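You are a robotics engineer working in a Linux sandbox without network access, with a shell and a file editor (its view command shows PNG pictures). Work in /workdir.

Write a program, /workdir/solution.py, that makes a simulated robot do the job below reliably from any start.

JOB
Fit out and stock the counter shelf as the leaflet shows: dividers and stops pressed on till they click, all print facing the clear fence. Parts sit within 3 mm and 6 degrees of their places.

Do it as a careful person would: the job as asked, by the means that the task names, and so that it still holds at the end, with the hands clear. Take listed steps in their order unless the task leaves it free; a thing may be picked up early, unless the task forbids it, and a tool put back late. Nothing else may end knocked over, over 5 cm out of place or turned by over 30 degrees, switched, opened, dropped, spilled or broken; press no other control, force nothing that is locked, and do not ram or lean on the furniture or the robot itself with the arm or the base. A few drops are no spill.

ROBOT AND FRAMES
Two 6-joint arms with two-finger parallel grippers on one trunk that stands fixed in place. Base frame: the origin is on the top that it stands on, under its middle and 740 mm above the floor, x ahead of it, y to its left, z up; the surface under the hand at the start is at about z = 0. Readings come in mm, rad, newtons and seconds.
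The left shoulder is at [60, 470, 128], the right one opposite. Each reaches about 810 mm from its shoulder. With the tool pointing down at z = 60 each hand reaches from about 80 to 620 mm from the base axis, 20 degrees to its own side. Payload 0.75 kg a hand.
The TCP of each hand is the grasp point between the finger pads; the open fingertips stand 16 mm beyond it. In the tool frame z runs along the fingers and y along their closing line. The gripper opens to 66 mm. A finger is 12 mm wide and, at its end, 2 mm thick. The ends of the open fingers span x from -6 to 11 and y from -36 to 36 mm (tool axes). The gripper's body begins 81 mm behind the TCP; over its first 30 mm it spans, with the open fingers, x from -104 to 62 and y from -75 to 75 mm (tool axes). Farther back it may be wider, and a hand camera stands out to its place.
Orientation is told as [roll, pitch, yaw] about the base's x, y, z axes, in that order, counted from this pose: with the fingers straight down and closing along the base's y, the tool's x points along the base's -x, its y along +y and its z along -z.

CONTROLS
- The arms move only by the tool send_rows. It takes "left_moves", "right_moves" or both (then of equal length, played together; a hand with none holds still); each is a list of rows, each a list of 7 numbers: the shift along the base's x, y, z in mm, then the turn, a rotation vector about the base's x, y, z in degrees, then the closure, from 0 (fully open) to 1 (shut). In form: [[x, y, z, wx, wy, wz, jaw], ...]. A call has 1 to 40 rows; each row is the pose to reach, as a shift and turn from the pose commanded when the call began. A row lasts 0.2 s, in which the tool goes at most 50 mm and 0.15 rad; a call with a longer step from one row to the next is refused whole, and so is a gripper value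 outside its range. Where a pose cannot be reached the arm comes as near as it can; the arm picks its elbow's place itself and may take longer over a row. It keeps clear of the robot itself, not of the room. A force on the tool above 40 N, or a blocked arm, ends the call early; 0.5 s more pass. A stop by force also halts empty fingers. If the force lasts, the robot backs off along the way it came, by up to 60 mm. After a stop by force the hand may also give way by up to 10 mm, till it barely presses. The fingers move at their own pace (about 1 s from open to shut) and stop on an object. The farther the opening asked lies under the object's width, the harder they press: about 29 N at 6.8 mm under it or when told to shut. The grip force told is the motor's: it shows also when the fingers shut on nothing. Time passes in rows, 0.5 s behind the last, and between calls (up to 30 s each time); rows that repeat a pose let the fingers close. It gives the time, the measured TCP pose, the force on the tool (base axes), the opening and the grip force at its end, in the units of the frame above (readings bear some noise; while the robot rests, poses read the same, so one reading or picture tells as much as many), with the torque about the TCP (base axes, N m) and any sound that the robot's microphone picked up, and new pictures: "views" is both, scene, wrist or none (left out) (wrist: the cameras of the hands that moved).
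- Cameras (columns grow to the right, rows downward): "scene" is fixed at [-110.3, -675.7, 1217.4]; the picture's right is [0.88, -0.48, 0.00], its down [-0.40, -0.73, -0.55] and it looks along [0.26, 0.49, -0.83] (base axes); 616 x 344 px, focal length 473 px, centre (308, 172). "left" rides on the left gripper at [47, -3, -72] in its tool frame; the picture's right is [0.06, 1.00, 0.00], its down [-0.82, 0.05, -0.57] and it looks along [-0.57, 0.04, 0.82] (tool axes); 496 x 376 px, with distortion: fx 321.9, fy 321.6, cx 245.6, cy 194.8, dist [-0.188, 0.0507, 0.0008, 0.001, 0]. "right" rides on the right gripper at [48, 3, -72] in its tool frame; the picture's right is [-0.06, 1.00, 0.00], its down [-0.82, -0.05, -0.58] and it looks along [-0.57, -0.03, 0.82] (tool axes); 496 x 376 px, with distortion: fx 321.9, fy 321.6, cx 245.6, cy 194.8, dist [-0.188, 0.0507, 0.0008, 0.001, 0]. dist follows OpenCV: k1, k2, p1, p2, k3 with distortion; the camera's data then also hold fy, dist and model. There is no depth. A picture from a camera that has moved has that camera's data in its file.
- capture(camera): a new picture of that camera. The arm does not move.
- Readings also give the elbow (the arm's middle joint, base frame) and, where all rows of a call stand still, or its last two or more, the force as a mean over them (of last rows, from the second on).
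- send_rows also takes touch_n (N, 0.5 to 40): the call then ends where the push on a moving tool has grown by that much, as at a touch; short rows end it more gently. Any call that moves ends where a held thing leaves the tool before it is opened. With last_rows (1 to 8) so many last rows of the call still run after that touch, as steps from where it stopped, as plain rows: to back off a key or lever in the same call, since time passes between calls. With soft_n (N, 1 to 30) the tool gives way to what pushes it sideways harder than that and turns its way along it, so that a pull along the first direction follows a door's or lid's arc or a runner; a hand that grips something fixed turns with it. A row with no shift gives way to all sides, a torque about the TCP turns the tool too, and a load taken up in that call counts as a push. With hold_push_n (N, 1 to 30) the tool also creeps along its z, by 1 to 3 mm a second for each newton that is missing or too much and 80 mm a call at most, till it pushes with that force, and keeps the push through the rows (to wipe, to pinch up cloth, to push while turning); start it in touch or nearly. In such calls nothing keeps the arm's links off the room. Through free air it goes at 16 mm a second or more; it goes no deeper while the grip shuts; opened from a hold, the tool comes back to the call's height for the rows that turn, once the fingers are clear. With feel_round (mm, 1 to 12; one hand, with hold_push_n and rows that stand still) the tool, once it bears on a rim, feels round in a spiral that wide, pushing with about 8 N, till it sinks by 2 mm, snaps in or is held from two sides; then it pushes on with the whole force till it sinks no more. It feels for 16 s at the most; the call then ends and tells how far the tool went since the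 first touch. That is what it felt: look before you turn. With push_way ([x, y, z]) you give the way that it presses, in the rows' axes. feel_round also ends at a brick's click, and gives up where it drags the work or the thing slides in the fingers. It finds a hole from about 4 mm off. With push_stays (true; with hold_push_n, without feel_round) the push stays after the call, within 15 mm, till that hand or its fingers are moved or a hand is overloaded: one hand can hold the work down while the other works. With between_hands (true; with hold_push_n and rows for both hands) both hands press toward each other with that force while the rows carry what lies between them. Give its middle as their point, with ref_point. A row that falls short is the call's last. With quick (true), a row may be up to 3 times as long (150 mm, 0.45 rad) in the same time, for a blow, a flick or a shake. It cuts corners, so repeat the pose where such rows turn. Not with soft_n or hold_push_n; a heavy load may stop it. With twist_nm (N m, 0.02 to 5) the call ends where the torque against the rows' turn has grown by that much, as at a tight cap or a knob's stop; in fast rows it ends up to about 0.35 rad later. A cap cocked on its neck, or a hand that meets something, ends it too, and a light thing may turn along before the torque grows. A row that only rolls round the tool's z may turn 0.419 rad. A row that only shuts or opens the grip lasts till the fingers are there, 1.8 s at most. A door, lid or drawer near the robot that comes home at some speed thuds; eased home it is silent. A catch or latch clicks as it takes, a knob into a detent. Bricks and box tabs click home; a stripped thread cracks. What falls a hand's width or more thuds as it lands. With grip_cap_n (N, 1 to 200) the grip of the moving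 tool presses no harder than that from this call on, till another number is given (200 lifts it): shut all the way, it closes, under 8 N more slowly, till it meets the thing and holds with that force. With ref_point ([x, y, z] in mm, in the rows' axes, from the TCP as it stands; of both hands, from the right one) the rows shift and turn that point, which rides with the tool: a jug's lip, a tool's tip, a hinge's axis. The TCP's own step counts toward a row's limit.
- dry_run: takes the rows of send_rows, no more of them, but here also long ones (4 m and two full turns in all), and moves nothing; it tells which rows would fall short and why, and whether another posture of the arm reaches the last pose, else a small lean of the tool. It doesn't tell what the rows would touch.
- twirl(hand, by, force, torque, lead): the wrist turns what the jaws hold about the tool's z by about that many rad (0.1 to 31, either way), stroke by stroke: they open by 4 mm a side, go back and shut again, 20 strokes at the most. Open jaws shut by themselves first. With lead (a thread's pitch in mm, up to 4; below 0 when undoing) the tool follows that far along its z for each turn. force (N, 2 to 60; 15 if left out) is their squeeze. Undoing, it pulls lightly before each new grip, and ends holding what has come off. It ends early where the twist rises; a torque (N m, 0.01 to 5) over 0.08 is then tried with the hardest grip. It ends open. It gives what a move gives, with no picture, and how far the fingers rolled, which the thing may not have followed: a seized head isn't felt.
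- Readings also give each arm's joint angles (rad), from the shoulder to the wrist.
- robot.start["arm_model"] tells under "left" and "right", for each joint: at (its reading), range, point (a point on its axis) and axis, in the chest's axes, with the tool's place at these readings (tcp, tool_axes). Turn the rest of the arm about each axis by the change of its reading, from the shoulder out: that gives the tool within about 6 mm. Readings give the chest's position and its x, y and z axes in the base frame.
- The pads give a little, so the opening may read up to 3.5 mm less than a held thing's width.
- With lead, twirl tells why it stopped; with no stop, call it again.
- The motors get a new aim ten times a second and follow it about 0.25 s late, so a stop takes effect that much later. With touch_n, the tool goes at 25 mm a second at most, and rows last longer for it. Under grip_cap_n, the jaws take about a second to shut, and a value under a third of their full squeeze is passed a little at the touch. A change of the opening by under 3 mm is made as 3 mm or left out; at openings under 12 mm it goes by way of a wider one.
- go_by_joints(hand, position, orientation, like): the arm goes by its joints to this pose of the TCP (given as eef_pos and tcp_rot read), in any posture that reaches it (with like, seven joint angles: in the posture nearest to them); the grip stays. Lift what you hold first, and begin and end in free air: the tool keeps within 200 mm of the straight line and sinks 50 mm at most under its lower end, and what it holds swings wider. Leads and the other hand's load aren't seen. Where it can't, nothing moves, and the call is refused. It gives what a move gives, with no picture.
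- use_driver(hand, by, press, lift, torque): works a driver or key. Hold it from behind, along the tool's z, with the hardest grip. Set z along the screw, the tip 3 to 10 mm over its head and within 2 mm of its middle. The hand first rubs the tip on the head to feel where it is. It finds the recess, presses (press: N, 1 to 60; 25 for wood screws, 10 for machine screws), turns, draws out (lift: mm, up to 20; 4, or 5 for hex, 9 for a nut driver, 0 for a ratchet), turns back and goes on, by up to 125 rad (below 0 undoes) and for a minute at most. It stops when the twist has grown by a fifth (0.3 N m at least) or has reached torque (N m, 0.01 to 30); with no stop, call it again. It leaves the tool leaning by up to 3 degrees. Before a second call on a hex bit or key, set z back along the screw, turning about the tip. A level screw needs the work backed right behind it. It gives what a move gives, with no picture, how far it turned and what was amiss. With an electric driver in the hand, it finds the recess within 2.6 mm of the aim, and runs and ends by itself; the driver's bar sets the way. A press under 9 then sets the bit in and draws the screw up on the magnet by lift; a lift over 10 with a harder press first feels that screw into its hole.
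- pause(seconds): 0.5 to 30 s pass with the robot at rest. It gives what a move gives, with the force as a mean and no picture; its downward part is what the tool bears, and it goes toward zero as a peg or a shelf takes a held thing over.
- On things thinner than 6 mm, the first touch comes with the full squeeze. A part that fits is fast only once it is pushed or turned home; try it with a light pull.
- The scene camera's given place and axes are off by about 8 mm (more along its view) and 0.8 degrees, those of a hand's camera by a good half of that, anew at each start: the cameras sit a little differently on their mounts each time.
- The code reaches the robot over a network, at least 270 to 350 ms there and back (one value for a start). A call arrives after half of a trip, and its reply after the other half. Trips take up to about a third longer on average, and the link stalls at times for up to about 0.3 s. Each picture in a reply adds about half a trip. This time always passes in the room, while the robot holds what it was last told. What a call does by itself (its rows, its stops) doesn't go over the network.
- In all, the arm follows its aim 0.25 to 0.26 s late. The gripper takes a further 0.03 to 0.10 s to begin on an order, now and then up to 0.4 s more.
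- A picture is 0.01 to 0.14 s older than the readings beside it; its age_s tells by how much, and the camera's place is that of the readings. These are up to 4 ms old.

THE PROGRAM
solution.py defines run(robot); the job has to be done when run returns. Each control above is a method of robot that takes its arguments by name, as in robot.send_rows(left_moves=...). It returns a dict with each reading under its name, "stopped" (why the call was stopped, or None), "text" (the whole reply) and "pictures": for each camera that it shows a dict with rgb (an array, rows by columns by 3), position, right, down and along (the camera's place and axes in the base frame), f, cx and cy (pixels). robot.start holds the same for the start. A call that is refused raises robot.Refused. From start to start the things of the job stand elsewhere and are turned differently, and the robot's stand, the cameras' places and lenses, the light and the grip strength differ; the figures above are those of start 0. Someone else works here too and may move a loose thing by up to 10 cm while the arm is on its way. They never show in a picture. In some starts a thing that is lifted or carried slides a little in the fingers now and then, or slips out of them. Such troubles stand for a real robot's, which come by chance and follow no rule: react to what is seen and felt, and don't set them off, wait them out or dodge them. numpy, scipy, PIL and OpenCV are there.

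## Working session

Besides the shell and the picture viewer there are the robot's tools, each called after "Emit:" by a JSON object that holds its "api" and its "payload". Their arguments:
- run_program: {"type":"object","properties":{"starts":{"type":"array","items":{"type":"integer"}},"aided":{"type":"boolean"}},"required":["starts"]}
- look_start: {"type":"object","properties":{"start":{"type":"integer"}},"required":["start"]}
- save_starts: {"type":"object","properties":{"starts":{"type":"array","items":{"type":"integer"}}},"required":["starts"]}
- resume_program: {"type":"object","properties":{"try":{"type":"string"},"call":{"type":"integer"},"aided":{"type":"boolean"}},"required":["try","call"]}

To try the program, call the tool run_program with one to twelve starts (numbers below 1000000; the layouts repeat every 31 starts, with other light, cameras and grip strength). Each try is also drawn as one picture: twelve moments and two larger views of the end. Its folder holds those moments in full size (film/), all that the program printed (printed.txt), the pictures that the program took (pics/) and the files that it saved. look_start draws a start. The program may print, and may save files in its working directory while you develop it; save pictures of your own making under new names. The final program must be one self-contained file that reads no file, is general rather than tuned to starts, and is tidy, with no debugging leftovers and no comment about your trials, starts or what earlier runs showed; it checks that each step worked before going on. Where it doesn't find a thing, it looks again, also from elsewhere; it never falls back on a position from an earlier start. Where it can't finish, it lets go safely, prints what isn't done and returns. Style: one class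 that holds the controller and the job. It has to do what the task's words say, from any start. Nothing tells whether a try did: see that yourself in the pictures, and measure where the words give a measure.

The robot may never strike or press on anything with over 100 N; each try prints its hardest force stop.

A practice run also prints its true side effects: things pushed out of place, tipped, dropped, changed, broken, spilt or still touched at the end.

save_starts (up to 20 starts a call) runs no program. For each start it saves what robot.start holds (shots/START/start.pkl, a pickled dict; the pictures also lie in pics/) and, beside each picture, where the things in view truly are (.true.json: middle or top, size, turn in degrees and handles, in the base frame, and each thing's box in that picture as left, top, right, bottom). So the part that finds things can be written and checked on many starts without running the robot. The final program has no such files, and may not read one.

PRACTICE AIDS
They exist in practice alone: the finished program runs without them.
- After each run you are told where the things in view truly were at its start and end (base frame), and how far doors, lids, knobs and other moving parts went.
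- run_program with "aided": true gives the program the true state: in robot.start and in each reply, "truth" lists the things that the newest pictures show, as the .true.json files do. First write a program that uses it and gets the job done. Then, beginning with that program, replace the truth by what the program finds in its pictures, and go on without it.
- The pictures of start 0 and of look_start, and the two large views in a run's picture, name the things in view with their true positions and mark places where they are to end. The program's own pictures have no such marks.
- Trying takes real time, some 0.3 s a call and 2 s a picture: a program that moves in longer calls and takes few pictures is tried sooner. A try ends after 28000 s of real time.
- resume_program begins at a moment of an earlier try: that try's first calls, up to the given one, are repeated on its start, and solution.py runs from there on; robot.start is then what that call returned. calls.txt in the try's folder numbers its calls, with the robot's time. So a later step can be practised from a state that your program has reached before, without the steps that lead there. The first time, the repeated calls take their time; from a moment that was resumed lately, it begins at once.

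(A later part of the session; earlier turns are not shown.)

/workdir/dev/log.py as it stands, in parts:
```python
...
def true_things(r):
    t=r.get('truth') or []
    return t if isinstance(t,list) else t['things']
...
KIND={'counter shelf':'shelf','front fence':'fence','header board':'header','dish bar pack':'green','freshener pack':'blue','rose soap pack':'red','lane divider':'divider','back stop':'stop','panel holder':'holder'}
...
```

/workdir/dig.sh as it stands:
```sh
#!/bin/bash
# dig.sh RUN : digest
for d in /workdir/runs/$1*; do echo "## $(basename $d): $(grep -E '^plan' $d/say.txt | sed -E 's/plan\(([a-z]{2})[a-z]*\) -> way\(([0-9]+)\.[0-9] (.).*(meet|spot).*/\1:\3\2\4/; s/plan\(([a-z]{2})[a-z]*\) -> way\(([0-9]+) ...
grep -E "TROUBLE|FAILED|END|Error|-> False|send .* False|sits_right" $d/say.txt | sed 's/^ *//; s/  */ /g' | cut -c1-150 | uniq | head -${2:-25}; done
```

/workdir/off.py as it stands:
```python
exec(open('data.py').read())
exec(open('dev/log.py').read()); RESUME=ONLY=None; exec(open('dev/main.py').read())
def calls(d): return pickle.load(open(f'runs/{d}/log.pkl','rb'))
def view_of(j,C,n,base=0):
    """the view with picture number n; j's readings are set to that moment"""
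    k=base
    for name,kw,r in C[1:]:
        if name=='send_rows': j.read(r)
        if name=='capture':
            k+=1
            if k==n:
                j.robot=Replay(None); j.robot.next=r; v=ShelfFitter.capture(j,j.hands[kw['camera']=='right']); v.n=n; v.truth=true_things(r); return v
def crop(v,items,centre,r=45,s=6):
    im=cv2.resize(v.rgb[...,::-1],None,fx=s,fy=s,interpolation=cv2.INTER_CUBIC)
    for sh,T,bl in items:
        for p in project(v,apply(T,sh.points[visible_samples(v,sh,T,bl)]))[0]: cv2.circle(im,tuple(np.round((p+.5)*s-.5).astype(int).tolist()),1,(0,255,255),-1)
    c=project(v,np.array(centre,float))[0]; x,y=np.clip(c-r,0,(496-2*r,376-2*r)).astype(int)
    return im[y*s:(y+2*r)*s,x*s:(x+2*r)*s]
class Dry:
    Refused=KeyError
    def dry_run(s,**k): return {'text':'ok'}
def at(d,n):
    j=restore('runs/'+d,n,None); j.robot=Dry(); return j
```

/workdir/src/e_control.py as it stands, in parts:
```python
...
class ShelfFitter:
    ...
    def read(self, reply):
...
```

Emit:
{"api": "run_program", "payload": {"starts": [6,7,8,9,10,11,12,13], "aided": true}}

```text
start 6: the program ran to its end; ended at 1582 s after 844 calls; force stops 0; side effects: none; picture: runs/035_start6/film.png
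truly, at the start (base frame, mm): counter shelf middle [260.0, -7.0, 19.0], turned -99.0 degrees; front fence middle [455.0, -212.0, 25.0], turned -95.0 degrees; header board middle [503.0, -216.0, 76.0], turned -95.0 degrees; dish bar pack middle [328.0, -413.0, 34.0], turned 95.0 degrees; freshener pack middle [352.0, -230.0, 45.0], turned -136.0 degrees; rose soap pack middle [142.0, -312.0, 38.0], turned 10.0 degrees; lane divider middle [326.0, 195.0, 28.0], turned -90.0 degrees; lane divider middle [239.0, 240.0, 28.0], turned -99.0 degrees; lane divider middle [312.0, 299.0, 28.0], turned -93.0 degrees; lane divider middle [311.0, 352.0, 28.0], turned -92.0 degrees; back stop middle [506.0, 95.0, 6.0], turned -14.0 degrees; back stop middle [198.0, 391.0, 6.0], turned 61.0 degrees; back stop middle [437.0, 85.0, 6.0], turned 156.0 degrees; panel holder middle [479.0, -214.0, 13.0], turned -95.0 degrees; counter shelf leaflet middle [669.0, 182.0, 133.0], turned -91.0 degrees; figure three tile middle [395.0, 493.0, 35.0], turned -90.0 degrees
truly, at the end (base frame, mm): counter shelf middle [260.0, -7.0, 19.0], turned -99.0 degrees; front fence middle [196.0, 3.0, 35.0], turned -99.0 degrees; header board middle [328.0, -17.0, 86.0], turned -99.0 degrees; dish bar pack middle [239.0, 76.0, 52.0], turned -99.0 degrees; freshener pack middle [226.0, -13.0, 63.0], turned -98.0 degrees; rose soap pack middle [213.0, -91.0, 56.0], turned -99.0 degrees; lane divider middle [239.0, -138.0, 46.0], turned -99.0 degrees; lane divider middle [253.0, -51.0, 46.0], turned 81.0 degrees; lane divider middle [281.0, 124.0, 46.0], turned 81.0 degrees; lane divider middle [264.0, 17.0, 46.0], turned 81.0 degrees; back stop middle [259.0, -17.0, 39.0], turned -99.0 degrees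; figure four tile middle [325.0, 517.0, 35.0], turned -90.0 degrees; figure five tile middle [325.0, 565.0, 35.0], turned -90.0 degrees; figure three tile middle [395.0, 493.0, 35.0], turned -90.0 degrees; figure one tile middle [395.0, 541.0, 35.0], turned -90.0 degrees; figure nine tile middle [395.0, 589.0, 35.0], turned -90.0 degrees
Trouble: the divider was not lifted.
Trouble: the right hand has not got through.
Trouble: the red is not where it was.
The shelf is fitted out and stocked.

start 7: the program ran to its end; ended at 1377 s after 739 calls; force stops 0; side effects: none; picture: runs/035_start7/film.png
truly, at the start (base frame, mm): counter shelf middle [310.0, -100.0, 19.0], turned -90.0 degrees; front fence middle [465.0, -324.0, 25.0], turned -95.0 degrees; header board middle [513.0, -328.0, 76.0], turned -95.0 degrees; dish bar pack middle [375.0, -359.0, 34.0], turned -73.0 degrees; freshener pack middle [178.0, -310.0, 45.0], turned 70.0 degrees; rose soap pack middle [262.0, -442.0, 38.0], turned -105.0 degrees; lane divider middle [368.0, 105.0, 28.0], turned -95.0 degrees; lane divider middle [227.0, 128.0, 28.0], turned -94.0 degrees; lane divider middle [415.0, 224.0, 28.0], turned -123.0 degrees; lane divider middle [152.0, 237.0, 28.0], turned -62.0 degrees; back stop middle [251.0, 352.0, 6.0], turned 130.0 degrees; back stop middle [500.0, 107.0, 6.0], turned -54.0 degrees; back stop middle [468.0, -32.0, 6.0], turned -163.0 degrees; panel holder middle [489.0, -326.0, 13.0], turned -95.0 degrees; counter shelf leaflet middle [659.0, -39.0, 133.0], turned -90.0 degrees; figure three tile middle [395.0, 393.0, 35.0], turned -90.0 degrees
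truly, at the end (base frame, mm): counter shelf middle [310.0, -100.0, 19.0], turned -90.0 degrees; front fence middle [246.0, -100.0, 35.0], turned -90.0 degrees; header board middle [376.0, -100.0, 86.0], turned -90.0 degrees; dish bar pack middle [277.0, -22.0, 52.0], turned -90.0 degrees; freshener pack middle [277.0, -109.0, 63.0], turned -90.0 degrees; rose soap pack middle [277.0, -188.0, 56.0], turned -90.0 degrees; lane divider middle [310.0, -233.0, 46.0], turned 90.0 degrees; lane divider middle [310.0, -144.0, 46.0], turned 90.0 degrees; lane divider middle [310.0, 33.0, 46.0], turned 90.0 degrees; lane divider middle [310.0, -76.0, 46.0], turned 90.0 degrees; back stop middle [311.0, -21.0, 39.0], turned -90.0 degrees; rupee tile middle [325.0, 513.0, 35.0], turned -90.0 degrees; figure five tile middle [325.0, 465.0, 35.0], turned -90.0 degrees; figure seven tile middle [395.0, 537.0, 35.0], turned -90.0 degrees; figure nine tile middle [395.0, 489.0, 35.0], turned -90.0 degrees; figure one tile middle [395.0, 441.0, 35.0], turned -90.0 degrees
The shelf is fitted out and stocked.

start 8: the program ran to its end; ended at 3826 s after 1686 calls; force stops 0; side effects: none; picture: runs/035_start8/film.png
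truly, at the start (base frame, mm): counter shelf middle [260.0, -100.0, 19.0], turned -90.0 degrees; front fence middle [393.0, -268.0, 25.0], turned -99.0 degrees; header board middle [440.0, -276.0, 76.0], turned -99.0 degrees; dish bar pack middle [108.0, -193.0, 34.0], turned 80.0 degrees; freshener pack middle [127.0, -322.0, 45.0], turned -39.0 degrees; rose soap pack middle [277.0, -508.0, 38.0], turned -79.0 degrees; lane divider middle [192.0, 93.0, 28.0], turned -65.0 degrees; lane divider middle [342.0, 143.0, 28.0], turned -71.0 degrees; lane divider middle [265.0, 193.0, 28.0], turned -86.0 degrees; lane divider middle [258.0, 274.0, 28.0], turned -99.0 degrees; back stop middle [104.0, 186.0, 6.0], turned 130.0 degrees; back stop middle [394.0, -71.0, 6.0], turned -160.0 degrees; back stop middle [433.0, 255.0, 6.0], turned -136.0 degrees; figure three tile middle [345.0, 393.0, 35.0], turned -90.0 degrees; figure four tile middle [275.0, 417.0, 35.0], turned -90.0 degrees; figure one tile middle [345.0, 441.0, 35.0], turned -90.0 degrees
truly, at the end (base frame, mm): counter shelf middle [260.0, -100.0, 19.0], turned -90.0 degrees; front fence middle [367.0, -229.0, 34.0], turned -106.0 degrees; header board middle [413.0, -239.0, 76.0], turned -106.0 degrees; dish bar pack middle [108.0, -193.0, 34.0], turned 80.0 degrees; freshener pack middle [127.0, -322.0, 45.0], turned -39.0 degrees; rose soap pack middle [277.0, -508.0, 38.0], turned -79.0 degrees; lane divider middle [260.0, 33.0, 46.0], turned -90.0 degrees; lane divider middle [260.0, -233.0, 46.0], turned 90.0 degrees; lane divider middle [260.0, -76.0, 46.0], turned 90.0 degrees; lane divider middle [260.0, -144.0, 46.0], turned 90.0 degrees; back stop middle [261.0, -21.0, 39.0], turned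 -90.0 degrees; back stop middle [261.0, -110.0, 39.0], turned 89.0 degrees; back stop middle [261.0, -189.0, 39.0], turned -90.0 degrees; figure seven tile middle [345.0, 537.0, 35.0], turned -90.0 degrees; figure nine tile middle [345.0, 489.0, 35.0], turned -90.0 degrees; rupee tile middle [275.0, 513.0, 35.0], turned -90.0 degrees
Trouble: the right hand has not got through.
Trouble: a fence was not found.
Trouble: a fence was not found.
Trouble: a fence was not found.
Trouble: a fence was not found.
Trouble: a fence was not found.
Trouble: a fence was not found.
Trouble: a fence was not found.
Trouble: a fence was not found.
Trouble: a fence was not found.
Trouble: a fence was not found.
Trouble: a fence was not found.
Not done: 1 x fence, 1 x green, 1 x blue, 1 x red, 1 x header.

start 9: the program ran to its end; ended at 3840 s after 1812 calls; force stops 1, the hardest at 53 N; side effects: none; picture: runs/035_start9/film.png
truly, at the start (base frame, mm): counter shelf middle [260.0, -50.0, 19.0], turned -90.0 degrees; front fence middle [385.0, -155.0, 25.0], turned -91.0 degrees; header board middle [433.0, -156.0, 76.0], turned -91.0 degrees; dish bar pack middle [286.0, -335.0, 34.0], turned -78.0 degrees; freshener pack middle [124.0, -354.0, 45.0], turned 154.0 degrees; lane divider middle [181.0, 135.0, 28.0], turned -91.0 degrees; lane divider middle [347.0, 189.0, 28.0], turned -64.0 degrees; lane divider middle [212.0, 248.0, 28.0], turned -85.0 degrees; lane divider middle [302.0, 338.0, 28.0], turned -120.0 degrees; back stop middle [146.0, -96.0, 6.0], turned -99.0 degrees; back stop middle [402.0, 333.0, 6.0], turned -19.0 degrees; back stop middle [432.0, 261.0, 6.0], turned -38.0 degrees; counter shelf leaflet middle [606.0, 154.0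, 133.0], turned -90.0 degrees; figure three tile middle [345.0, 443.0, 35.0], turned -90.0 degrees; figure four tile middle [275.0, 467.0, 35.0], turned -90.0 degrees; figure one tile middle [345.0, 491.0, 35.0], turned -90.0 degrees
truly, at the end (base frame, mm): counter shelf middle [260.0, -50.0, 19.0], turned -90.0 degrees; front fence middle [196.0, -49.0, 35.0], turned -90.0 degrees; header board middle [432.0, -154.0, 76.0], turned -91.0 degrees; dish bar pack middle [228.0, 28.0, 52.0], turned -90.0 degrees; freshener pack middle [235.0, -63.0, 72.0], turned 2.0 degrees; rose soap pack middle [227.0, -138.0, 56.0], turned -90.0 degrees; lane divider middle [260.0, 83.0, 46.0], turned -90.0 degrees; lane divider middle [260.0, -94.0, 46.0], turned -90.0 degrees; lane divider middle [260.0, -183.0, 46.0], turned -90.0 degrees; lane divider middle [260.0, -26.0, 46.0], turned 90.0 degrees; figure nine tile middle [345.0, 539.0, 35.0], turned -90.0 degrees; figure one tile middle [345.0, 491.0, 35.0], turned -90.0 degrees; figure five tile middle [275.0, 515.0, 35.0], turned -90.0 degrees; figure seven tile middle [345.0, 587.0, 35.0], turned -90.0 degrees; rupee tile middle [275.0, 563.0, 35.0], turned -90.0 degrees; figure four tile middle [275.0, 467.0, 35.0], turned -90.0 degrees
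Trouble: the way to the blue is blocked.
Trouble: the blue does not sit right.
Trouble: a blue was not found.
Trouble: a blue was not found.
Trouble: a blue was not found.
Trouble: a blue was not found.
Trouble: a blue was not found.
Trouble: a blue was not found.
Trouble: a blue was not found.
Trouble: a blue was not found.
Trouble: a blue was not found.
Not done: 1 x blue, 1 x header.

start 10: the program ran to its end; ended at 1426 s after 733 calls; force stops 0; side effects: none; picture: runs/035_start10/film.png
truly, at the start (base frame, mm): counter shelf middle [203.0, -99.0, 19.0], turned 108.0 degrees; front fence middle [472.0, -288.0, 25.0], turned -88.0 degrees; header board middle [520.0, -287.0, 76.0], turned -88.0 degrees; dish bar pack middle [394.0, -102.0, 34.0], turned -99.0 degrees; freshener pack middle [102.0, -312.0, 45.0], turned -3.0 degrees; rose soap pack middle [300.0, -381.0, 38.0], turned 63.0 degrees; lane divider middle [404.0, 22.0, 28.0], turned -63.0 degrees; lane divider middle [218.0, 130.0, 28.0], turned -109.0 degrees; lane divider middle [362.0, 170.0, 28.0], turned -126.0 degrees; lane divider middle [280.0, 266.0, 28.0], turned -98.0 degrees; back stop middle [497.0, 196.0, 6.0], turned 89.0 degrees; back stop middle [485.0, 269.0, 6.0], turned -28.0 degrees; back stop middle [405.0, 256.0, 6.0], turned 170.0 degrees; figure three tile middle [395.0, 393.0, 35.0], turned -90.0 degrees; figure four tile middle [325.0, 417.0, 35.0], turned -90.0 degrees; figure one tile middle [395.0, 441.0, 35.0], turned -90.0 degrees
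truly, at the end (base frame, mm): counter shelf middle [203.0, -99.0, 19.0], turned 108.0 degrees; front fence middle [264.0, -79.0, 35.0], turned -72.0 degrees; header board middle [140.0, -119.0, 86.0], turned 108.0 degrees; dish bar pack middle [259.0, -163.0, 52.0], turned 109.0 degrees; freshener pack middle [231.0, -79.0, 63.0], turned 107.0 degrees; rose soap pack middle [208.0, -5.0, 56.0], turned 108.0 degrees; lane divider middle [211.0, -122.0, 46.0], turned 108.0 degrees; lane divider middle [244.0, -225.0, 46.0], turned -72.0 degrees; lane divider middle [189.0, -57.0, 46.0], turned -72.0 degrees; lane divider middle [162.0, 27.0, 46.0], turned 108.0 degrees; back stop middle [175.0, -15.0, 39.0], turned -71.0 degrees; back stop middle [199.0, -90.0, 39.0], turned 109.0 degrees; rupee tile middle [325.0, 513.0, 35.0], turned -90.0 degrees; figure five tile middle [325.0, 465.0, 35.0], turned -90.0 degrees; figure seven tile middle [395.0, 537.0, 35.0], turned -90.0 degrees; figure nine tile middle [395.0, 489.0, 35.0], turned -90.0 degrees
The shelf is fitted out and stocked.

start 11: the program ran to its end; ended at 1558 s after 826 calls; force stops 0; side effects: none; picture: runs/035_start11/film.png
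truly, at the start (base frame, mm): counter shelf middle [277.0, -3.0, 19.0], turned 93.0 degrees; front fence middle [408.0, -199.0, 25.0], turned -95.0 degrees; header board middle [455.0, -203.0, 76.0], turned -95.0 degrees; dish bar pack middle [119.0, -82.0, 34.0], turned 102.0 degrees; freshener pack middle [426.0, 82.0, 45.0], turned 91.0 degrees; rose soap pack middle [256.0, -229.0, 38.0], turned -138.0 degrees; lane divider middle [117.0, 79.0, 28.0], turned -73.0 degrees; lane divider middle [154.0, 186.0, 28.0], turned -102.0 degrees; lane divider middle [269.0, 253.0, 28.0], turned -116.0 degrees; lane divider middle [261.0, 326.0, 28.0], turned -85.0 degrees; back stop middle [409.0, 412.0, 6.0], turned -173.0 degrees; back stop middle [395.0, 300.0, 6.0], turned -132.0 degrees; back stop middle [262.0, 417.0, 6.0], turned 135.0 degrees; panel holder middle [432.0, -201.0, 13.0], turned -95.0 degrees; figure three tile middle [345.0, 493.0, 35.0], turned -90.0 degrees; figure four tile middle [275.0, 517.0, 35.0], turned -90.0 degrees
truly, at the end (base frame, mm): counter shelf middle [277.0, -3.0, 19.0], turned 93.0 degrees; front fence middle [341.0, 0.0, 35.0], turned -87.0 degrees; header board middle [211.0, -6.0, 86.0], turned 93.0 degrees; dish bar pack middle [312.0, -80.0, 52.0], turned 93.0 degrees; freshener pack middle [310.0, 7.0, 63.0], turned 92.0 degrees; rose soap pack middle [307.0, 88.0, 56.0], turned 93.0 degrees; lane divider middle [278.0, -27.0, 46.0], turned 93.0 degrees; lane divider middle [275.0, 41.0, 46.0], turned -87.0 degrees; lane divider middle [270.0, 130.0, 46.0], turned -87.0 degrees; lane divider middle [284.0, -136.0, 46.0], turned 93.0 degrees; back stop middle [280.0, -82.0, 39.0], turned 94.0 degrees; back stop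 middle [272.0, 85.0, 39.0], turned 94.0 degrees; back stop middle [276.0, 7.0, 39.0], turned 93.0 degrees; figure one tile middle [345.0, 541.0, 35.0], turned -90.0 degrees; figure three tile middle [345.0, 493.0, 35.0], turned -90.0 degrees; figure four tile middle [275.0, 517.0, 35.0], turned -90.0 degrees
Trouble: the red was not lifted.
The shelf is fitted out and stocked.

start 12: the program ran to its end; ended at 4918 s after 2146 calls; force stops 0; side effects: none; picture: runs/035_start12/film.png
truly, at the start (base frame, mm): counter shelf middle [170.0, -20.0, 19.0], turned 98.0 degrees; front fence middle [450.0, -154.0, 25.0], turned -90.0 degrees; header board middle [498.0, -154.0, 76.0], turned -90.0 degrees; dish bar pack middle [335.0, -121.0, 34.0], turned 85.0 degrees; freshener pack middle [438.0, 51.0, 45.0], turned -112.0 degrees; rose soap pack middle [153.0, -250.0, 38.0], turned 37.0 degrees; lane divider middle [387.0, 141.0, 28.0], turned -118.0 degrees; lane divider middle [314.0, 246.0, 28.0], turned -91.0 degrees; lane divider middle [229.0, 192.0, 28.0], turned -89.0 degrees; lane divider middle [173.0, 340.0, 28.0], turned -124.0 degrees; back stop middle [515.0, 43.0, 6.0], turned 107.0 degrees; back stop middle [326.0, 372.0, 6.0], turned -48.0 degrees; back stop middle [485.0, 142.0, 6.0], turned 45.0 degrees; figure three tile middle [395.0, 493.0, 35.0], turned -90.0 degrees; panel holder middle [474.0, -154.0, 13.0], turned -90.0 degrees; figure four tile middle [325.0, 517.0, 35.0], turned -90.0 degrees
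truly, at the end (base frame, mm): counter shelf middle [170.0, -18.0, 19.0], turned 98.0 degrees; front fence middle [235.0, -9.0, 35.0], turned -82.0 degrees; header board middle [498.0, -153.0, 76.0], turned -90.0 degrees; dish bar pack middle [214.0, -91.0, 52.0], turned 98.0 degrees; freshener pack middle [203.0, -3.0, 63.0], turned 98.0 degrees; rose soap pack middle [201.0, 72.0, 62.0], turned 96.0 degrees; lane divider middle [164.0, 26.0, 46.0], turned 98.0 degrees; lane divider middle [152.0, 114.0, 47.0], turned 98.0 degrees; lane divider middle [189.0, -150.0, 46.0], turned 98.0 degrees; lane divider middle [174.0, -42.0, 46.0], turned -82.0 degrees; back stop middle [180.0, -96.0, 39.0], turned 99.0 degrees; back stop middle [160.0, 86.0, 36.0], turned 10.0 degrees; back stop middle [168.0, -8.0, 39.0], turned -82.0 degrees; figure four tile middle [325.0, 517.0, 35.0], turned -90.0 degrees; figure five tile middle [325.0, 565.0, 35.0], turned -90.0 degrees; figure one tile middle [395.0, 541.0, 35.0], turned -90.0 degrees
Trouble: the shelf is not where it was.
Trouble: the stop was not lifted.
Trouble: the shelf is not where it was.
Trouble: the shelf is not where it was.
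Trouble: the shelf is not where it was.
Trouble: the red does not sit right.
Trouble: a red was not found.
Trouble: a red was not found.
Trouble: a red was not found.
Trouble: a red was not found.
Trouble: a red was not found.
Trouble: a red was not found.
Trouble: a red was not found.
Trouble: a red was not found.
Trouble: a red was not found.
Trouble: a red was not found.
Trouble: a red was not found.
Trouble: a red was not found.
Not done: 1 x red, 1 x header.

start 13: the program ran to its end; ended at 1380 s after 785 calls; force stops 0; side effects: none; picture: runs/035_start13/film.png
truly, at the start (base frame, mm): counter shelf middle [243.0, -14.0, 19.0], turned -23.0 degrees; front fence middle [453.0, -205.0, 25.0], turned -92.0 degrees; header board middle [501.0, -207.0, 76.0], turned -92.0 degrees; dish bar pack middle [326.0, -289.0, 34.0], turned 30.0 degrees; freshener pack middle [207.0, -201.0, 45.0], turned -99.0 degrees; rose soap pack middle [148.0, -340.0, 38.0], turned 40.0 degrees; lane divider middle [370.0, 174.0, 28.0], turned -61.0 degrees; lane divider middle [228.0, 183.0, 28.0], turned -82.0 degrees; lane divider middle [211.0, 278.0, 28.0], turned -92.0 degrees; lane divider middle [254.0, 231.0, 28.0], turned -90.0 degrees; back stop middle [368.0, 248.0, 6.0], turned -115.0 degrees; back stop middle [412.0, 318.0, 6.0], turned 55.0 degrees; back stop middle [500.0, 221.0, 6.0], turned 118.0 degrees; counter shelf leaflet middle [649.0, 81.0, 133.0], turned -89.0 degrees; panel holder middle [477.0, -206.0, 13.0], turned -92.0 degrees; figure three tile middle [395.0, 493.0, 35.0], turned -90.0 degrees
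truly, at the end (base frame, mm): counter shelf middle [243.0, -14.0, 19.0], turned -23.0 degrees; front fence middle [218.0, -73.0, 35.0], turned -23.0 degrees; header board middle [268.0, 47.0, 86.0], turned -23.0 degrees; dish bar pack middle [158.0, -15.0, 52.0], turned -22.0 degrees; freshener pack middle [239.0, -48.0, 63.0], turned -23.0 degrees; rose soap pack middle [312.0, -78.0, 56.0], turned -22.0 degrees; lane divider middle [120.0, 37.0, 46.0], turned -23.0 degrees; lane divider middle [284.0, -31.0, 46.0], turned -23.0 degrees; lane divider middle [221.0, -5.0, 46.0], turned 157.0 degrees; lane divider middle [366.0, -65.0, 46.0], turned 157.0 degrees; back stop middle [252.0, -17.0, 39.0], turned -22.0 degrees; back stop middle [171.0, 17.0, 39.0], turned 157.0 degrees; back stop middle [325.0, -47.0, 39.0], turned -21.0 degrees; figure four tile middle [325.0, 517.0, 35.0], turned -90.0 degrees; figure five tile middle [325.0, 565.0, 35.0], turned -90.0 degrees; figure one tile middle [395.0, 541.0, 35.0], turned -90.0 degrees
The shelf is fitted out and stocked.
```

```bash
cd /workdir; ./dig.sh 035 14
```

```text
## 035_start10: st:l8H st:l8H st:l8H di:r0 di:l0 di:l8S di:r0 di:l0 fe:r10 gr:r0 re:r0 bl:r0 he:r1 
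sits_right(fence [ 0 -64 18] ) -> True [-0.5 -0.3 0.2] true [ 0.2 -64.2 35. ] yaw -180 tilt 0
sits_right(green [-79 -33 18] ) -> True [0.1 0. 0.4] true [-78.2 -33.5 52. ] yaw 1 tilt 0
sits_right(red [ 89 -33 18] ) -> True [-1.8 -0.6 0.2] true [ 87.9 -33.8 56. ] yaw 0 tilt 0
push_home(right [ 10 -33 18] view125) -> False
sits_right(blue [ 10 -33 18] ) -> True [-0.4 -1. 0.5] true [ 10.4 -32.8 63. ] yaw -1 tilt 0
sits_right(fence [ 0 -64 18] ) -> True [-0. -0.3 0.3] true [ 0.2 -64.2 35. ] yaw -180 tilt 0
sits_right(green [-79 -33 18] ) -> True [ 0.3 -0. -0.3] true [-78.2 -33.5 52. ] yaw 1 tilt 0
sits_right(blue [ 10 -33 18] ) -> True [ 0.1 -0.8 -0.6] true [ 10.4 -32.8 63. ] yaw -1 tilt 0
sits_right(red [ 89 -33 18] ) -> True [-1.4 -0.7 -0.5] true [ 87.9 -33.8 56. ] yaw 0 tilt 0
enter(right [ 0 67 18] 0) -> False
sits_right(header [ 0 67 18] ) -> True [ 0.1 1.1 -0.9] true [ 0.4 66.1 86. ] yaw 0 tilt 0
sits_right(fence [ 0 -64 18] ) -> True [-0.1 -0.2 -0.2] true [ 0.2 -64.2 35. ] yaw -180 tilt 0
sits_right(header [ 0 67 18] ) -> True [0.1 0.5 0.1] true [ 0.4 66.1 86. ] yaw 0 tilt 0
sits_right(green [-79 -33 18] ) -> True [ 0.7 -0.2 -0.5] true [-78.2 -33.5 52. ] yaw 1 tilt 0
## 035_start11: st:l8H st:l8H st:l8H di:l20H di:l0 di:l0 di:l2 fe:r10 bl:l0 re:r3 re:r5 gr:r6 bl:l0 he:r0 
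enter(right [ 0 -64 18] 0) -> False
sits_right(fence [ 0 -64 18] ) -> True [-0.6 0.3 -0.2] true [ -0.4 -64.1 35. ] yaw -180 tilt 0
sits_right(blue [ 10 -33 18] ) -> True [ 0.9 -1.7 0.5] true [ 10.2 -34.6 63. ] yaw 0 tilt 0
send right False stopped in row 6 (right hand): the held thing left the tool; the commanded pose is now the measured one None [ 0.1 0.9 -1.6] #585
TROUBLE the red was not lifted
sits_right(red [ 89 -33 18] ) -> True [ 0.4 -1.5 0. ] true [ 89.3 -34.7 56. ] yaw 0 tilt 0
sits_right(green [-79 -33 18] ) -> True [0.3 1.9 0.5] true [-78.7 -30.9 52. ] yaw 0 tilt 0
sits_right(fence [ 0 -64 18] ) -> True [-0.1 -0.2 0.6] true [ -0.4 -64.1 35. ] yaw -180 tilt 0
sits_right(green [-79 -33 18] ) -> True [ 0.2 1.4 -0.5] true [-78.7 -30.9 52. ] yaw 0 tilt 0
sits_right(blue [ 10 -33 18] ) -> False [ 0.8 -2.6 -0.5] true [ 10.2 -34.6 63. ] yaw 0 tilt 0
sits_right(blue [ 10 -33 18] ) -> False [ 0.8 -2.4 -0.5] true [ 10.2 -34.6 63. ] yaw 0 tilt 0
sits_right(red [ 89 -33 18] ) -> True [ 0.8 -1.9 -0.7] true [ 89.3 -34.7 56. ] yaw 0 tilt 0
sits_right(blue [ 10 -33 18] ) -> True [-1.5 -0.1 -0.4] true [ 8.3 -33.5 63. ] yaw -1 tilt 0
sits_right(fence [ 0 -64 18] ) -> True [-0.1 -0.2 0.1] true [ -0.4 -64.1 35. ] yaw -180 tilt 0
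## 035_start12: st:l25S st:r9H st:l8S st:l11H st:l21S st:l9H st:l8H di:l0 di:l8S di:r0 di:l0 di:l0 fe:r10 gr:r0 re:r8S re:l0 re:l0 re:l5 re:l8S re:l0 bl:l0 
send left False None None [ 1.7 -5.1 2.7] OOR #69
send left False None None [ 1.2 -3.9 2.8] OOR #70
refit shelf v62l 0.23/604 [ -9.9 -12.5 -0.6] [-1.1 -0.2 -1.2] FAILED
TROUBLE the shelf is not where it was
send left False stopped in row 6 (left hand): the held thing left the tool; the commanded pose is now the measured one None [-1.2 -0.2 -2. ] #292
TROUBLE the stop was not lifted
refit divider v99l 0.38/75 [ 0.1 0.2 -1.3] [ 0.7 -0.5 0. ] FAILED
sits_right(fence [ 0 -64 18] ) -> True [-0.7 0.2 0.3] true [ -0.8 -63.5 35. ] yaw -180 tilt 0
sits_right(green [-79 -33 18] ) -> True [-0.3 -0.3 0.6] true [-78.4 -33.4 52. ] yaw 0 tilt 0
push_home(left [ 89 -33 18] view140) -> False
refit shelf v143l 0.29/360 [-0.7 -0.8 0.2] [-0.3 -0.3 -0.4] FAILED
TROUBLE the shelf is not where it was
refit red v148l 0.12/92 [ 0.1 -0.3 -0.1] [0.6 0.3 1. ] FAILED
refit red v148l 0.22/92 [-0.2 0.8 -3. ] [-3.5 -0.5 -0.1] FAILED
## 035_start13: st:l8H st:l8H st:l8H di:l5 di:l5 di:l0 di:l0 fe:r10 gr:r0 bl:r0 re:r0 he:r15H 
enter(right [89 1 18] 0) -> False
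sits_right(fence [ 0 -64 18] ) -> True [-0.3 0. -0. ] true [ 0. -64.1 35. ] yaw 0 tilt 0
sits_right(green [-79 -33 18] ) -> True [ 0. -1. -0.1] true [-77.9 -34.1 52. ] yaw 1 tilt 0
sits_right(blue [ 10 -33 18] ) -> True [-0.6 -0.6 0.1] true [ 9.6 -32.9 63. ] yaw 0 tilt 0
sits_right(red [ 89 -33 18] ) -> True [-1. -0.7 -0.2] true [ 88.5 -32. 56. ] yaw 1 tilt 0
sits_right(fence [ 0 -64 18] ) -> True [-0.1 0.2 -0. ] true [ 0. -64.1 35. ] yaw 0 tilt 0
sits_right(green [-79 -33 18] ) -> True [ 0. -0.8 -0.2] true [-77.9 -34.1 52. ] yaw 1 tilt 0
sits_right(blue [ 10 -33 18] ) -> True [-0.7 -1.5 -0.5] true [ 9.6 -32.9 63. ] yaw 0 tilt 0
sits_right(red [ 89 -33 18] ) -> True [-0.6 -0.9 -0.6] true [ 88.5 -32. 56. ] yaw 1 tilt 0
enter(left [ 0 67 18] 0) -> False
push_home(left [ 0 67 18] view143) -> False
sits_right(header [ 0 67 18] ) -> True [-1.5 1.2 0.5] true [-0.8 65.9 86. ] yaw 0 tilt 0
sits_right(fence [ 0 -64 18] ) -> True [ 0.2 -0.1 0.2] true [ 0. -64.1 35. ] yaw 0 tilt 0
sits_right(header [ 0 67 18] ) -> True [0.4 0.1 0.7] true [-0.8 65.9 86. ] yaw 0 tilt 0
## 035_start6: st:l8H st:l8H st:l8H di:l8S di:r0 di:l0 di:l0 di:l0 di:l0 fe:r10 gr:r0 bl:r0 re:r0 re:r0 re:r0 he:r0 
enter(right [-79 1 18] 0) -> False
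send left False stopped in row 7 (left hand): the held thing left the tool; the commanded pose is now the measured one None [-0.2 0.1 -1.9] #413
TROUBLE the divider was not lifted
sits_right(fence [ 0 -64 18] ) -> True [ 0.4 0.1 -0.1] true [ 0.1 -64.8 35. ] yaw 0 tilt 0
sits_right(green [-79 -33 18] ) -> True [ 0.9 -1. -0.1] true [-78.7 -33.7 52. ] yaw 0 tilt 0
sits_right(blue [ 10 -33 18] ) -> True [ 1.9 -0.4 0. ] true [ 11.2 -32.6 63. ] yaw 1 tilt 0
send right False stopped in row 7 (right hand): the held thing left the tool; the commanded pose is now the measured one thud [-0.9 -2.6 -2.1] #697
TROUBLE the right hand has not got through
refit red v140r 0.09/133 [-13.2 -5.6 1.1] [-0. -0. 0.2] FAILED
TROUBLE the red is not where it was
sits_right(red [ 89 -33 18] ) -> True [ 2. -1.2 0.1] true [ 90.3 -33.3 56. ] yaw 0 tilt 0
sits_right(fence [ 0 -64 18] ) -> True [ 0.3 1.5 -0.2] true [ 0.1 -64.8 35. ] yaw 0 tilt 0
sits_right(green [-79 -33 18] ) -> True [ 0.7 -1.1 -0.9] true [-78.7 -33.7 52. ] yaw 0 tilt 0
sits_right(blue [ 10 -33 18] ) -> True [ 1.5 -1.5 -0.2] true [ 11.2 -32.6 63. ] yaw 1 tilt 0
## 035_start7: st:l8H st:l8H st:r8H di:l8S di:r0 di:l8S di:r0 di:l3 di:l0 fe:r10 gr:r0 bl:r0 re:r0 he:r0 
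send right False None None [0.1 0.6 1.3] OOR #245
sits_right(fence [ 0 -64 18] ) -> True [ 1.2 0.3 -0.1] true [ 0. -64. 35.] yaw 0 tilt 0
sits_right(green [-79 -33 18] ) -> True [ 0.8 -1.2 0.4] true [-78. -33. 52.] yaw 0 tilt 0
sits_right(blue [ 10 -33 18] ) -> True [-0.1 -0.5 0.1] true [ 9. -33. 63.] yaw 0 tilt 0
sits_right(red [ 89 -33 18] ) -> True [-0.1 -0.2 -0. ] true [ 88. -33. 56.] yaw 0 tilt 0
sits_right(fence [ 0 -64 18] ) -> True [ 1.6 -0.1 0.6] true [ 0. -64. 35.] yaw 0 tilt 0
sits_right(green [-79 -33 18] ) -> True [ 1.1 -0.2 -0. ] true [-78. -33. 52.] yaw 0 tilt 0
sits_right(blue [ 10 -33 18] ) -> True [-1.1 -1.3 -0.9] true [ 9. -33. 63.] yaw 0 tilt 0
sits_right(red [ 89 -33 18] ) -> True [-0.4 -0.8 -0.6] true [ 88. -33. 56.] yaw 0 tilt 0
sits_right(header [ 0 67 18] ) -> True [ 0.4 -0.1 0.1] true [ 0. 66. 86.] yaw 0 tilt 0
sits_right(fence [ 0 -64 18] ) -> True [ 2.3 -0.5 1. ] true [ 0. -64. 35.] yaw 0 tilt 0
sits_right(header [ 0 67 18] ) -> True [0.5 0.1 1.1] true [ 0. 66. 86.] yaw 0 tilt 0
sits_right(green [-79 -33 18] ) -> True [-0.2 -1.3 0.2] true [-78. -33. 52.] yaw 0 tilt 0
sits_right(blue [ 10 -33 18] ) -> True [-0.6 -0.3 -0.6] true [ 9. -33. 63.] yaw 0 tilt 0
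## 035_start8: st:l8H st:r8H st:l9H di:l20H di:l2 di:l20H di:l0 fe:r10 
enter(right [45 0 18] 0) -> False
push_home(right [45 0 18] view93) -> False
send right False stopped in row 7 (right hand): the held thing left the tool; the commanded pose is now the measured one None [2.3 2.1 0.3] #472
TROUBLE the right hand has not got through
TROUBLE a fence was not found
END {'fence': 1, 'green': 1, 'blue': 1, 'red': 1, 'header': 1} 1687 691 3826.3
## 035_start9: st:l8H st:l8H st:r9H di:l20H di:l20H di:l0 di:l0 fe:r10 gr:r0 re:r0 bl:r0 bl:r0 bl:r0 
refit divider v78r 0.39/60 [-0.2 -0.5 -0.4] [ 1.1 0.2 -1.3] FAILED
sits_right(fence [ 0 -64 18] ) -> True [-0.1 0.8 0.3] true [ -1. -64. 35.] yaw 0 tilt 0
sits_right(green [-79 -33 18] ) -> True [0.9 0.2 0. ] true [-78. -32. 52.] yaw 0 tilt 0
sits_right(red [ 89 -33 18] ) -> True [-0.1 -0.6 0.2] true [ 88. -33. 56.] yaw 0 tilt 0
send right False stopped in row 3 (right hand): the force on the tool passed its limit at 53 N (the readings are from after the stop); the commanded p
TROUBLE the way to the blue is blocked
enter(right [ 10 -33 18] 0) -> False
sits_right(blue [ 10 -33 18] ) -> True [-1. 1.7 -0. ] true [ 7. -33. 63.] yaw 90 tilt 0
sits_right(fence [ 0 -64 18] ) -> True [-0.4 0.5 -0.2] true [ -1. -64. 35.] yaw 0 tilt 0
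sits_right(green [-79 -33 18] ) -> True [ 1.1 -0.2 -0.5] true [-78. -32. 52.] yaw 0 tilt 0
sits_right(blue [ 10 -33 18] ) -> False [-4.3 -1.5 -2.5] true [ 7. -33. 63.] yaw 90 tilt 0
sits_right(blue [ 10 -33 18] ) -> False [-5. -3.1 -4.3] true [ 7. -33. 63.] yaw 90 tilt 0
sits_right(red [ 89 -33 18] ) -> True [-0.6 -0.9 -0.9] true [ 88. -33. 56.] yaw 0 tilt 0
refit blue v144r 0.39/119 [-0.4 0.7 2.5] [ 0.8 0.3 -0.5] FAILED
```

```bash
cd /workdir && sed -n '/== fence/,$p' runs/035_start8/say.txt | cut -c1-170 | head -16; cat > tr.py <<'E'
"""tr.py run first last name: true poses of a kind over calls"""
exec(open('off.py').read())
d,a,b,*kinds=sys.argv[1:]; C=calls(d); last=None
for n in range(int(a),int(b)):
    name,kw,r=C[n]; o=[(KIND.get(t['name']),t['centre'],t['yaw'],t['tilt']) for t in true_things(r) if KIND.get(t['name']) in kinds]
    h=[k for k in kw if k.endswith('moves')]; h=h[0][:-6] if h else kw.get('camera','')
    print(n,name[:4],h,len(kw.get(h+'_moves',[])),r.get('t'),r.get(h+'_eef_pos'),r.get(h+'_opening'),r.get(h+'_contact_force'),r.get('heard') or '',(r.get('stopped') or '')[:70],o if o!=last else ''); last=o
E
python3 tr.py 035_start8 458 482 fence holder
```

```text
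== fence #451
plan(fence) -> way(10.7 rightg(x85 c5.3) > rightg(x85 c5.3))
pick_up(right fence g(x85 c5.3)) #459 t929 r640
  refit holder v102r 0.73/194 [0.1 2.2 2. ] [ 0.3 -0.3 -0.1] 
  refit holder v103r 0.74/158 [ 0.7  1.2 -0.8] [-0.5 -0.2  0.1] 
insert(right [  0 -64  18]) #471 t963 r650
  send right False stopped in row 7 (right hand): the held thing left the tool; the commanded pose is now the measured one None [2.3 2.1 0.3]  #472
  TROUBLE the right hand has not got through
recover() #472 t965 r651
  search_again(fence False) #472 t965 r651
  search_again(fence True) #480 t990 r661
== fence #575
  TROUBLE a fence was not found
recover() #575 t1209 r735
  search_again(fence False) #575 t1209 r735
  search_again(fence True) #581 t1228 r742
458 dry_ right 2 None None None None   [('fence', [393.0, -268.0, 25.0], -99.0, 0), ('holder', [417.0, -272.0, 13.0], -99.0, 0)]
459 dry_ right 12 None None None None   
460 send left 17 941.8 [340.4, 512.9, 340.4] 13.7 [3.2, 0.7, 2.5]   
461 send right 30 948.9 [379.2, -364.2, 80.6] 65.9 [-0.2, -5.1, 4.6]   [('fence', [394.0, -266.0, 25.0], -99.0, 0), ('holder', [417.0, -270.0, 13.0], -99.0, 0)]
462 send right 2 950.8 [378.5, -361.9, 79.8] 15.5 [1.5, -3.6, 1.2]   [('fence', [393.0, -264.0, 25.0], -99.0, 1), ('holder', [416.0, -268.0, 13.0], -99.0, 1)]
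463 capt right 0 None None None None   
464 send right 3 953.0 [372.4, -352.7, 72.8] 15.1 [2.1, -0.1, -1.0]   [('fence', [393.0, -264.0, 25.0], -99.0, 0), ('holder', [416.0, -268.0, 13.0], -99.0, 0)]
465 send right 2 954.2 [373.5, -355.1, 72.3] 15.1 [3.3, 0.4, -1.1]   
466 send right 2 955.4 [375.2, -357.3, 71.5] 15.1 [1.3, 0.4, -0.8]   
467 capt right 0 None None None None   
468 send right 5 957.9 [375.2, -356.8, 43.9] 15.1 [0.0, 1.0, 1.3]   
469 send right 2 959.4 [375.1, -356.7, 43.8] 2.9 [-0.3, 1.2, 3.1]   [('fence', [393.0, -264.0, 25.0], -99.0, 1), ('holder', [416.0, -268.0, 13.0], -99.0, 0)]
470 send right 2 960.6 [375.0, -356.6, 43.7] 2.9 [-0.1, -0.6, 3.6]   
471 send right 6 962.6 [374.8, -359.2, 82.4] 2.9 [0.1, 0.7, -2.8]   [('fence', [393.0, -265.0, 64.0], -99.0, 1), ('holder', [416.0, -268.0, 13.0], -99.0, 0)]
472 send right 10 965.0 [254.4, -224.6, 143.0] 0.0 [2.3, 2.1, 0.3]  stopped in row 7 (right hand): the held thing left the tool; the comma [('fence', [367.0, -229.0, 34.0], -106.0, 4), ('holder', [391.0, -233.0, 13.0], -106.0, 0)]
473 send right 15 968.9 [325.3, -525.8, 327.5] 0.0 [-2.8, 0.4, -2.8]   [('fence', [367.0, -229.0, 34.0], -106.0, 4)]
474 send right 33 976.7 [283.9, -103.7, 147.7] 0.0 [-1.7, -2.8, -1.6]   [('fence', [367.0, -229.0, 34.0], -106.0, 4), ('holder', [391.0, -233.0, 13.0], -106.0, 0)]
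475 send right 2 978.7 [284.6, -102.4, 147.1] 65.9 [-0.9, -1.9, 0.3]   
476 capt right 0 None None None None   
477 send right 28 985.9 [190.3, -201.1, 218.3] 65.9 [1.8, 2.4, 1.0]   
478 capt right 0 None None None None   
479 send right 11 989.8 [294.1, -330.3, 262.3] 65.9 [-0.2, 0.1, -2.5]   
480 capt right 0 None None None None   
481 send right 16 994.3 [324.5, -525.2, 327.1] 65.9 [-1.7, 0.0, -3.2]   [('fence', [367.0, -229.0, 34.0], -106.0, 4)]
```

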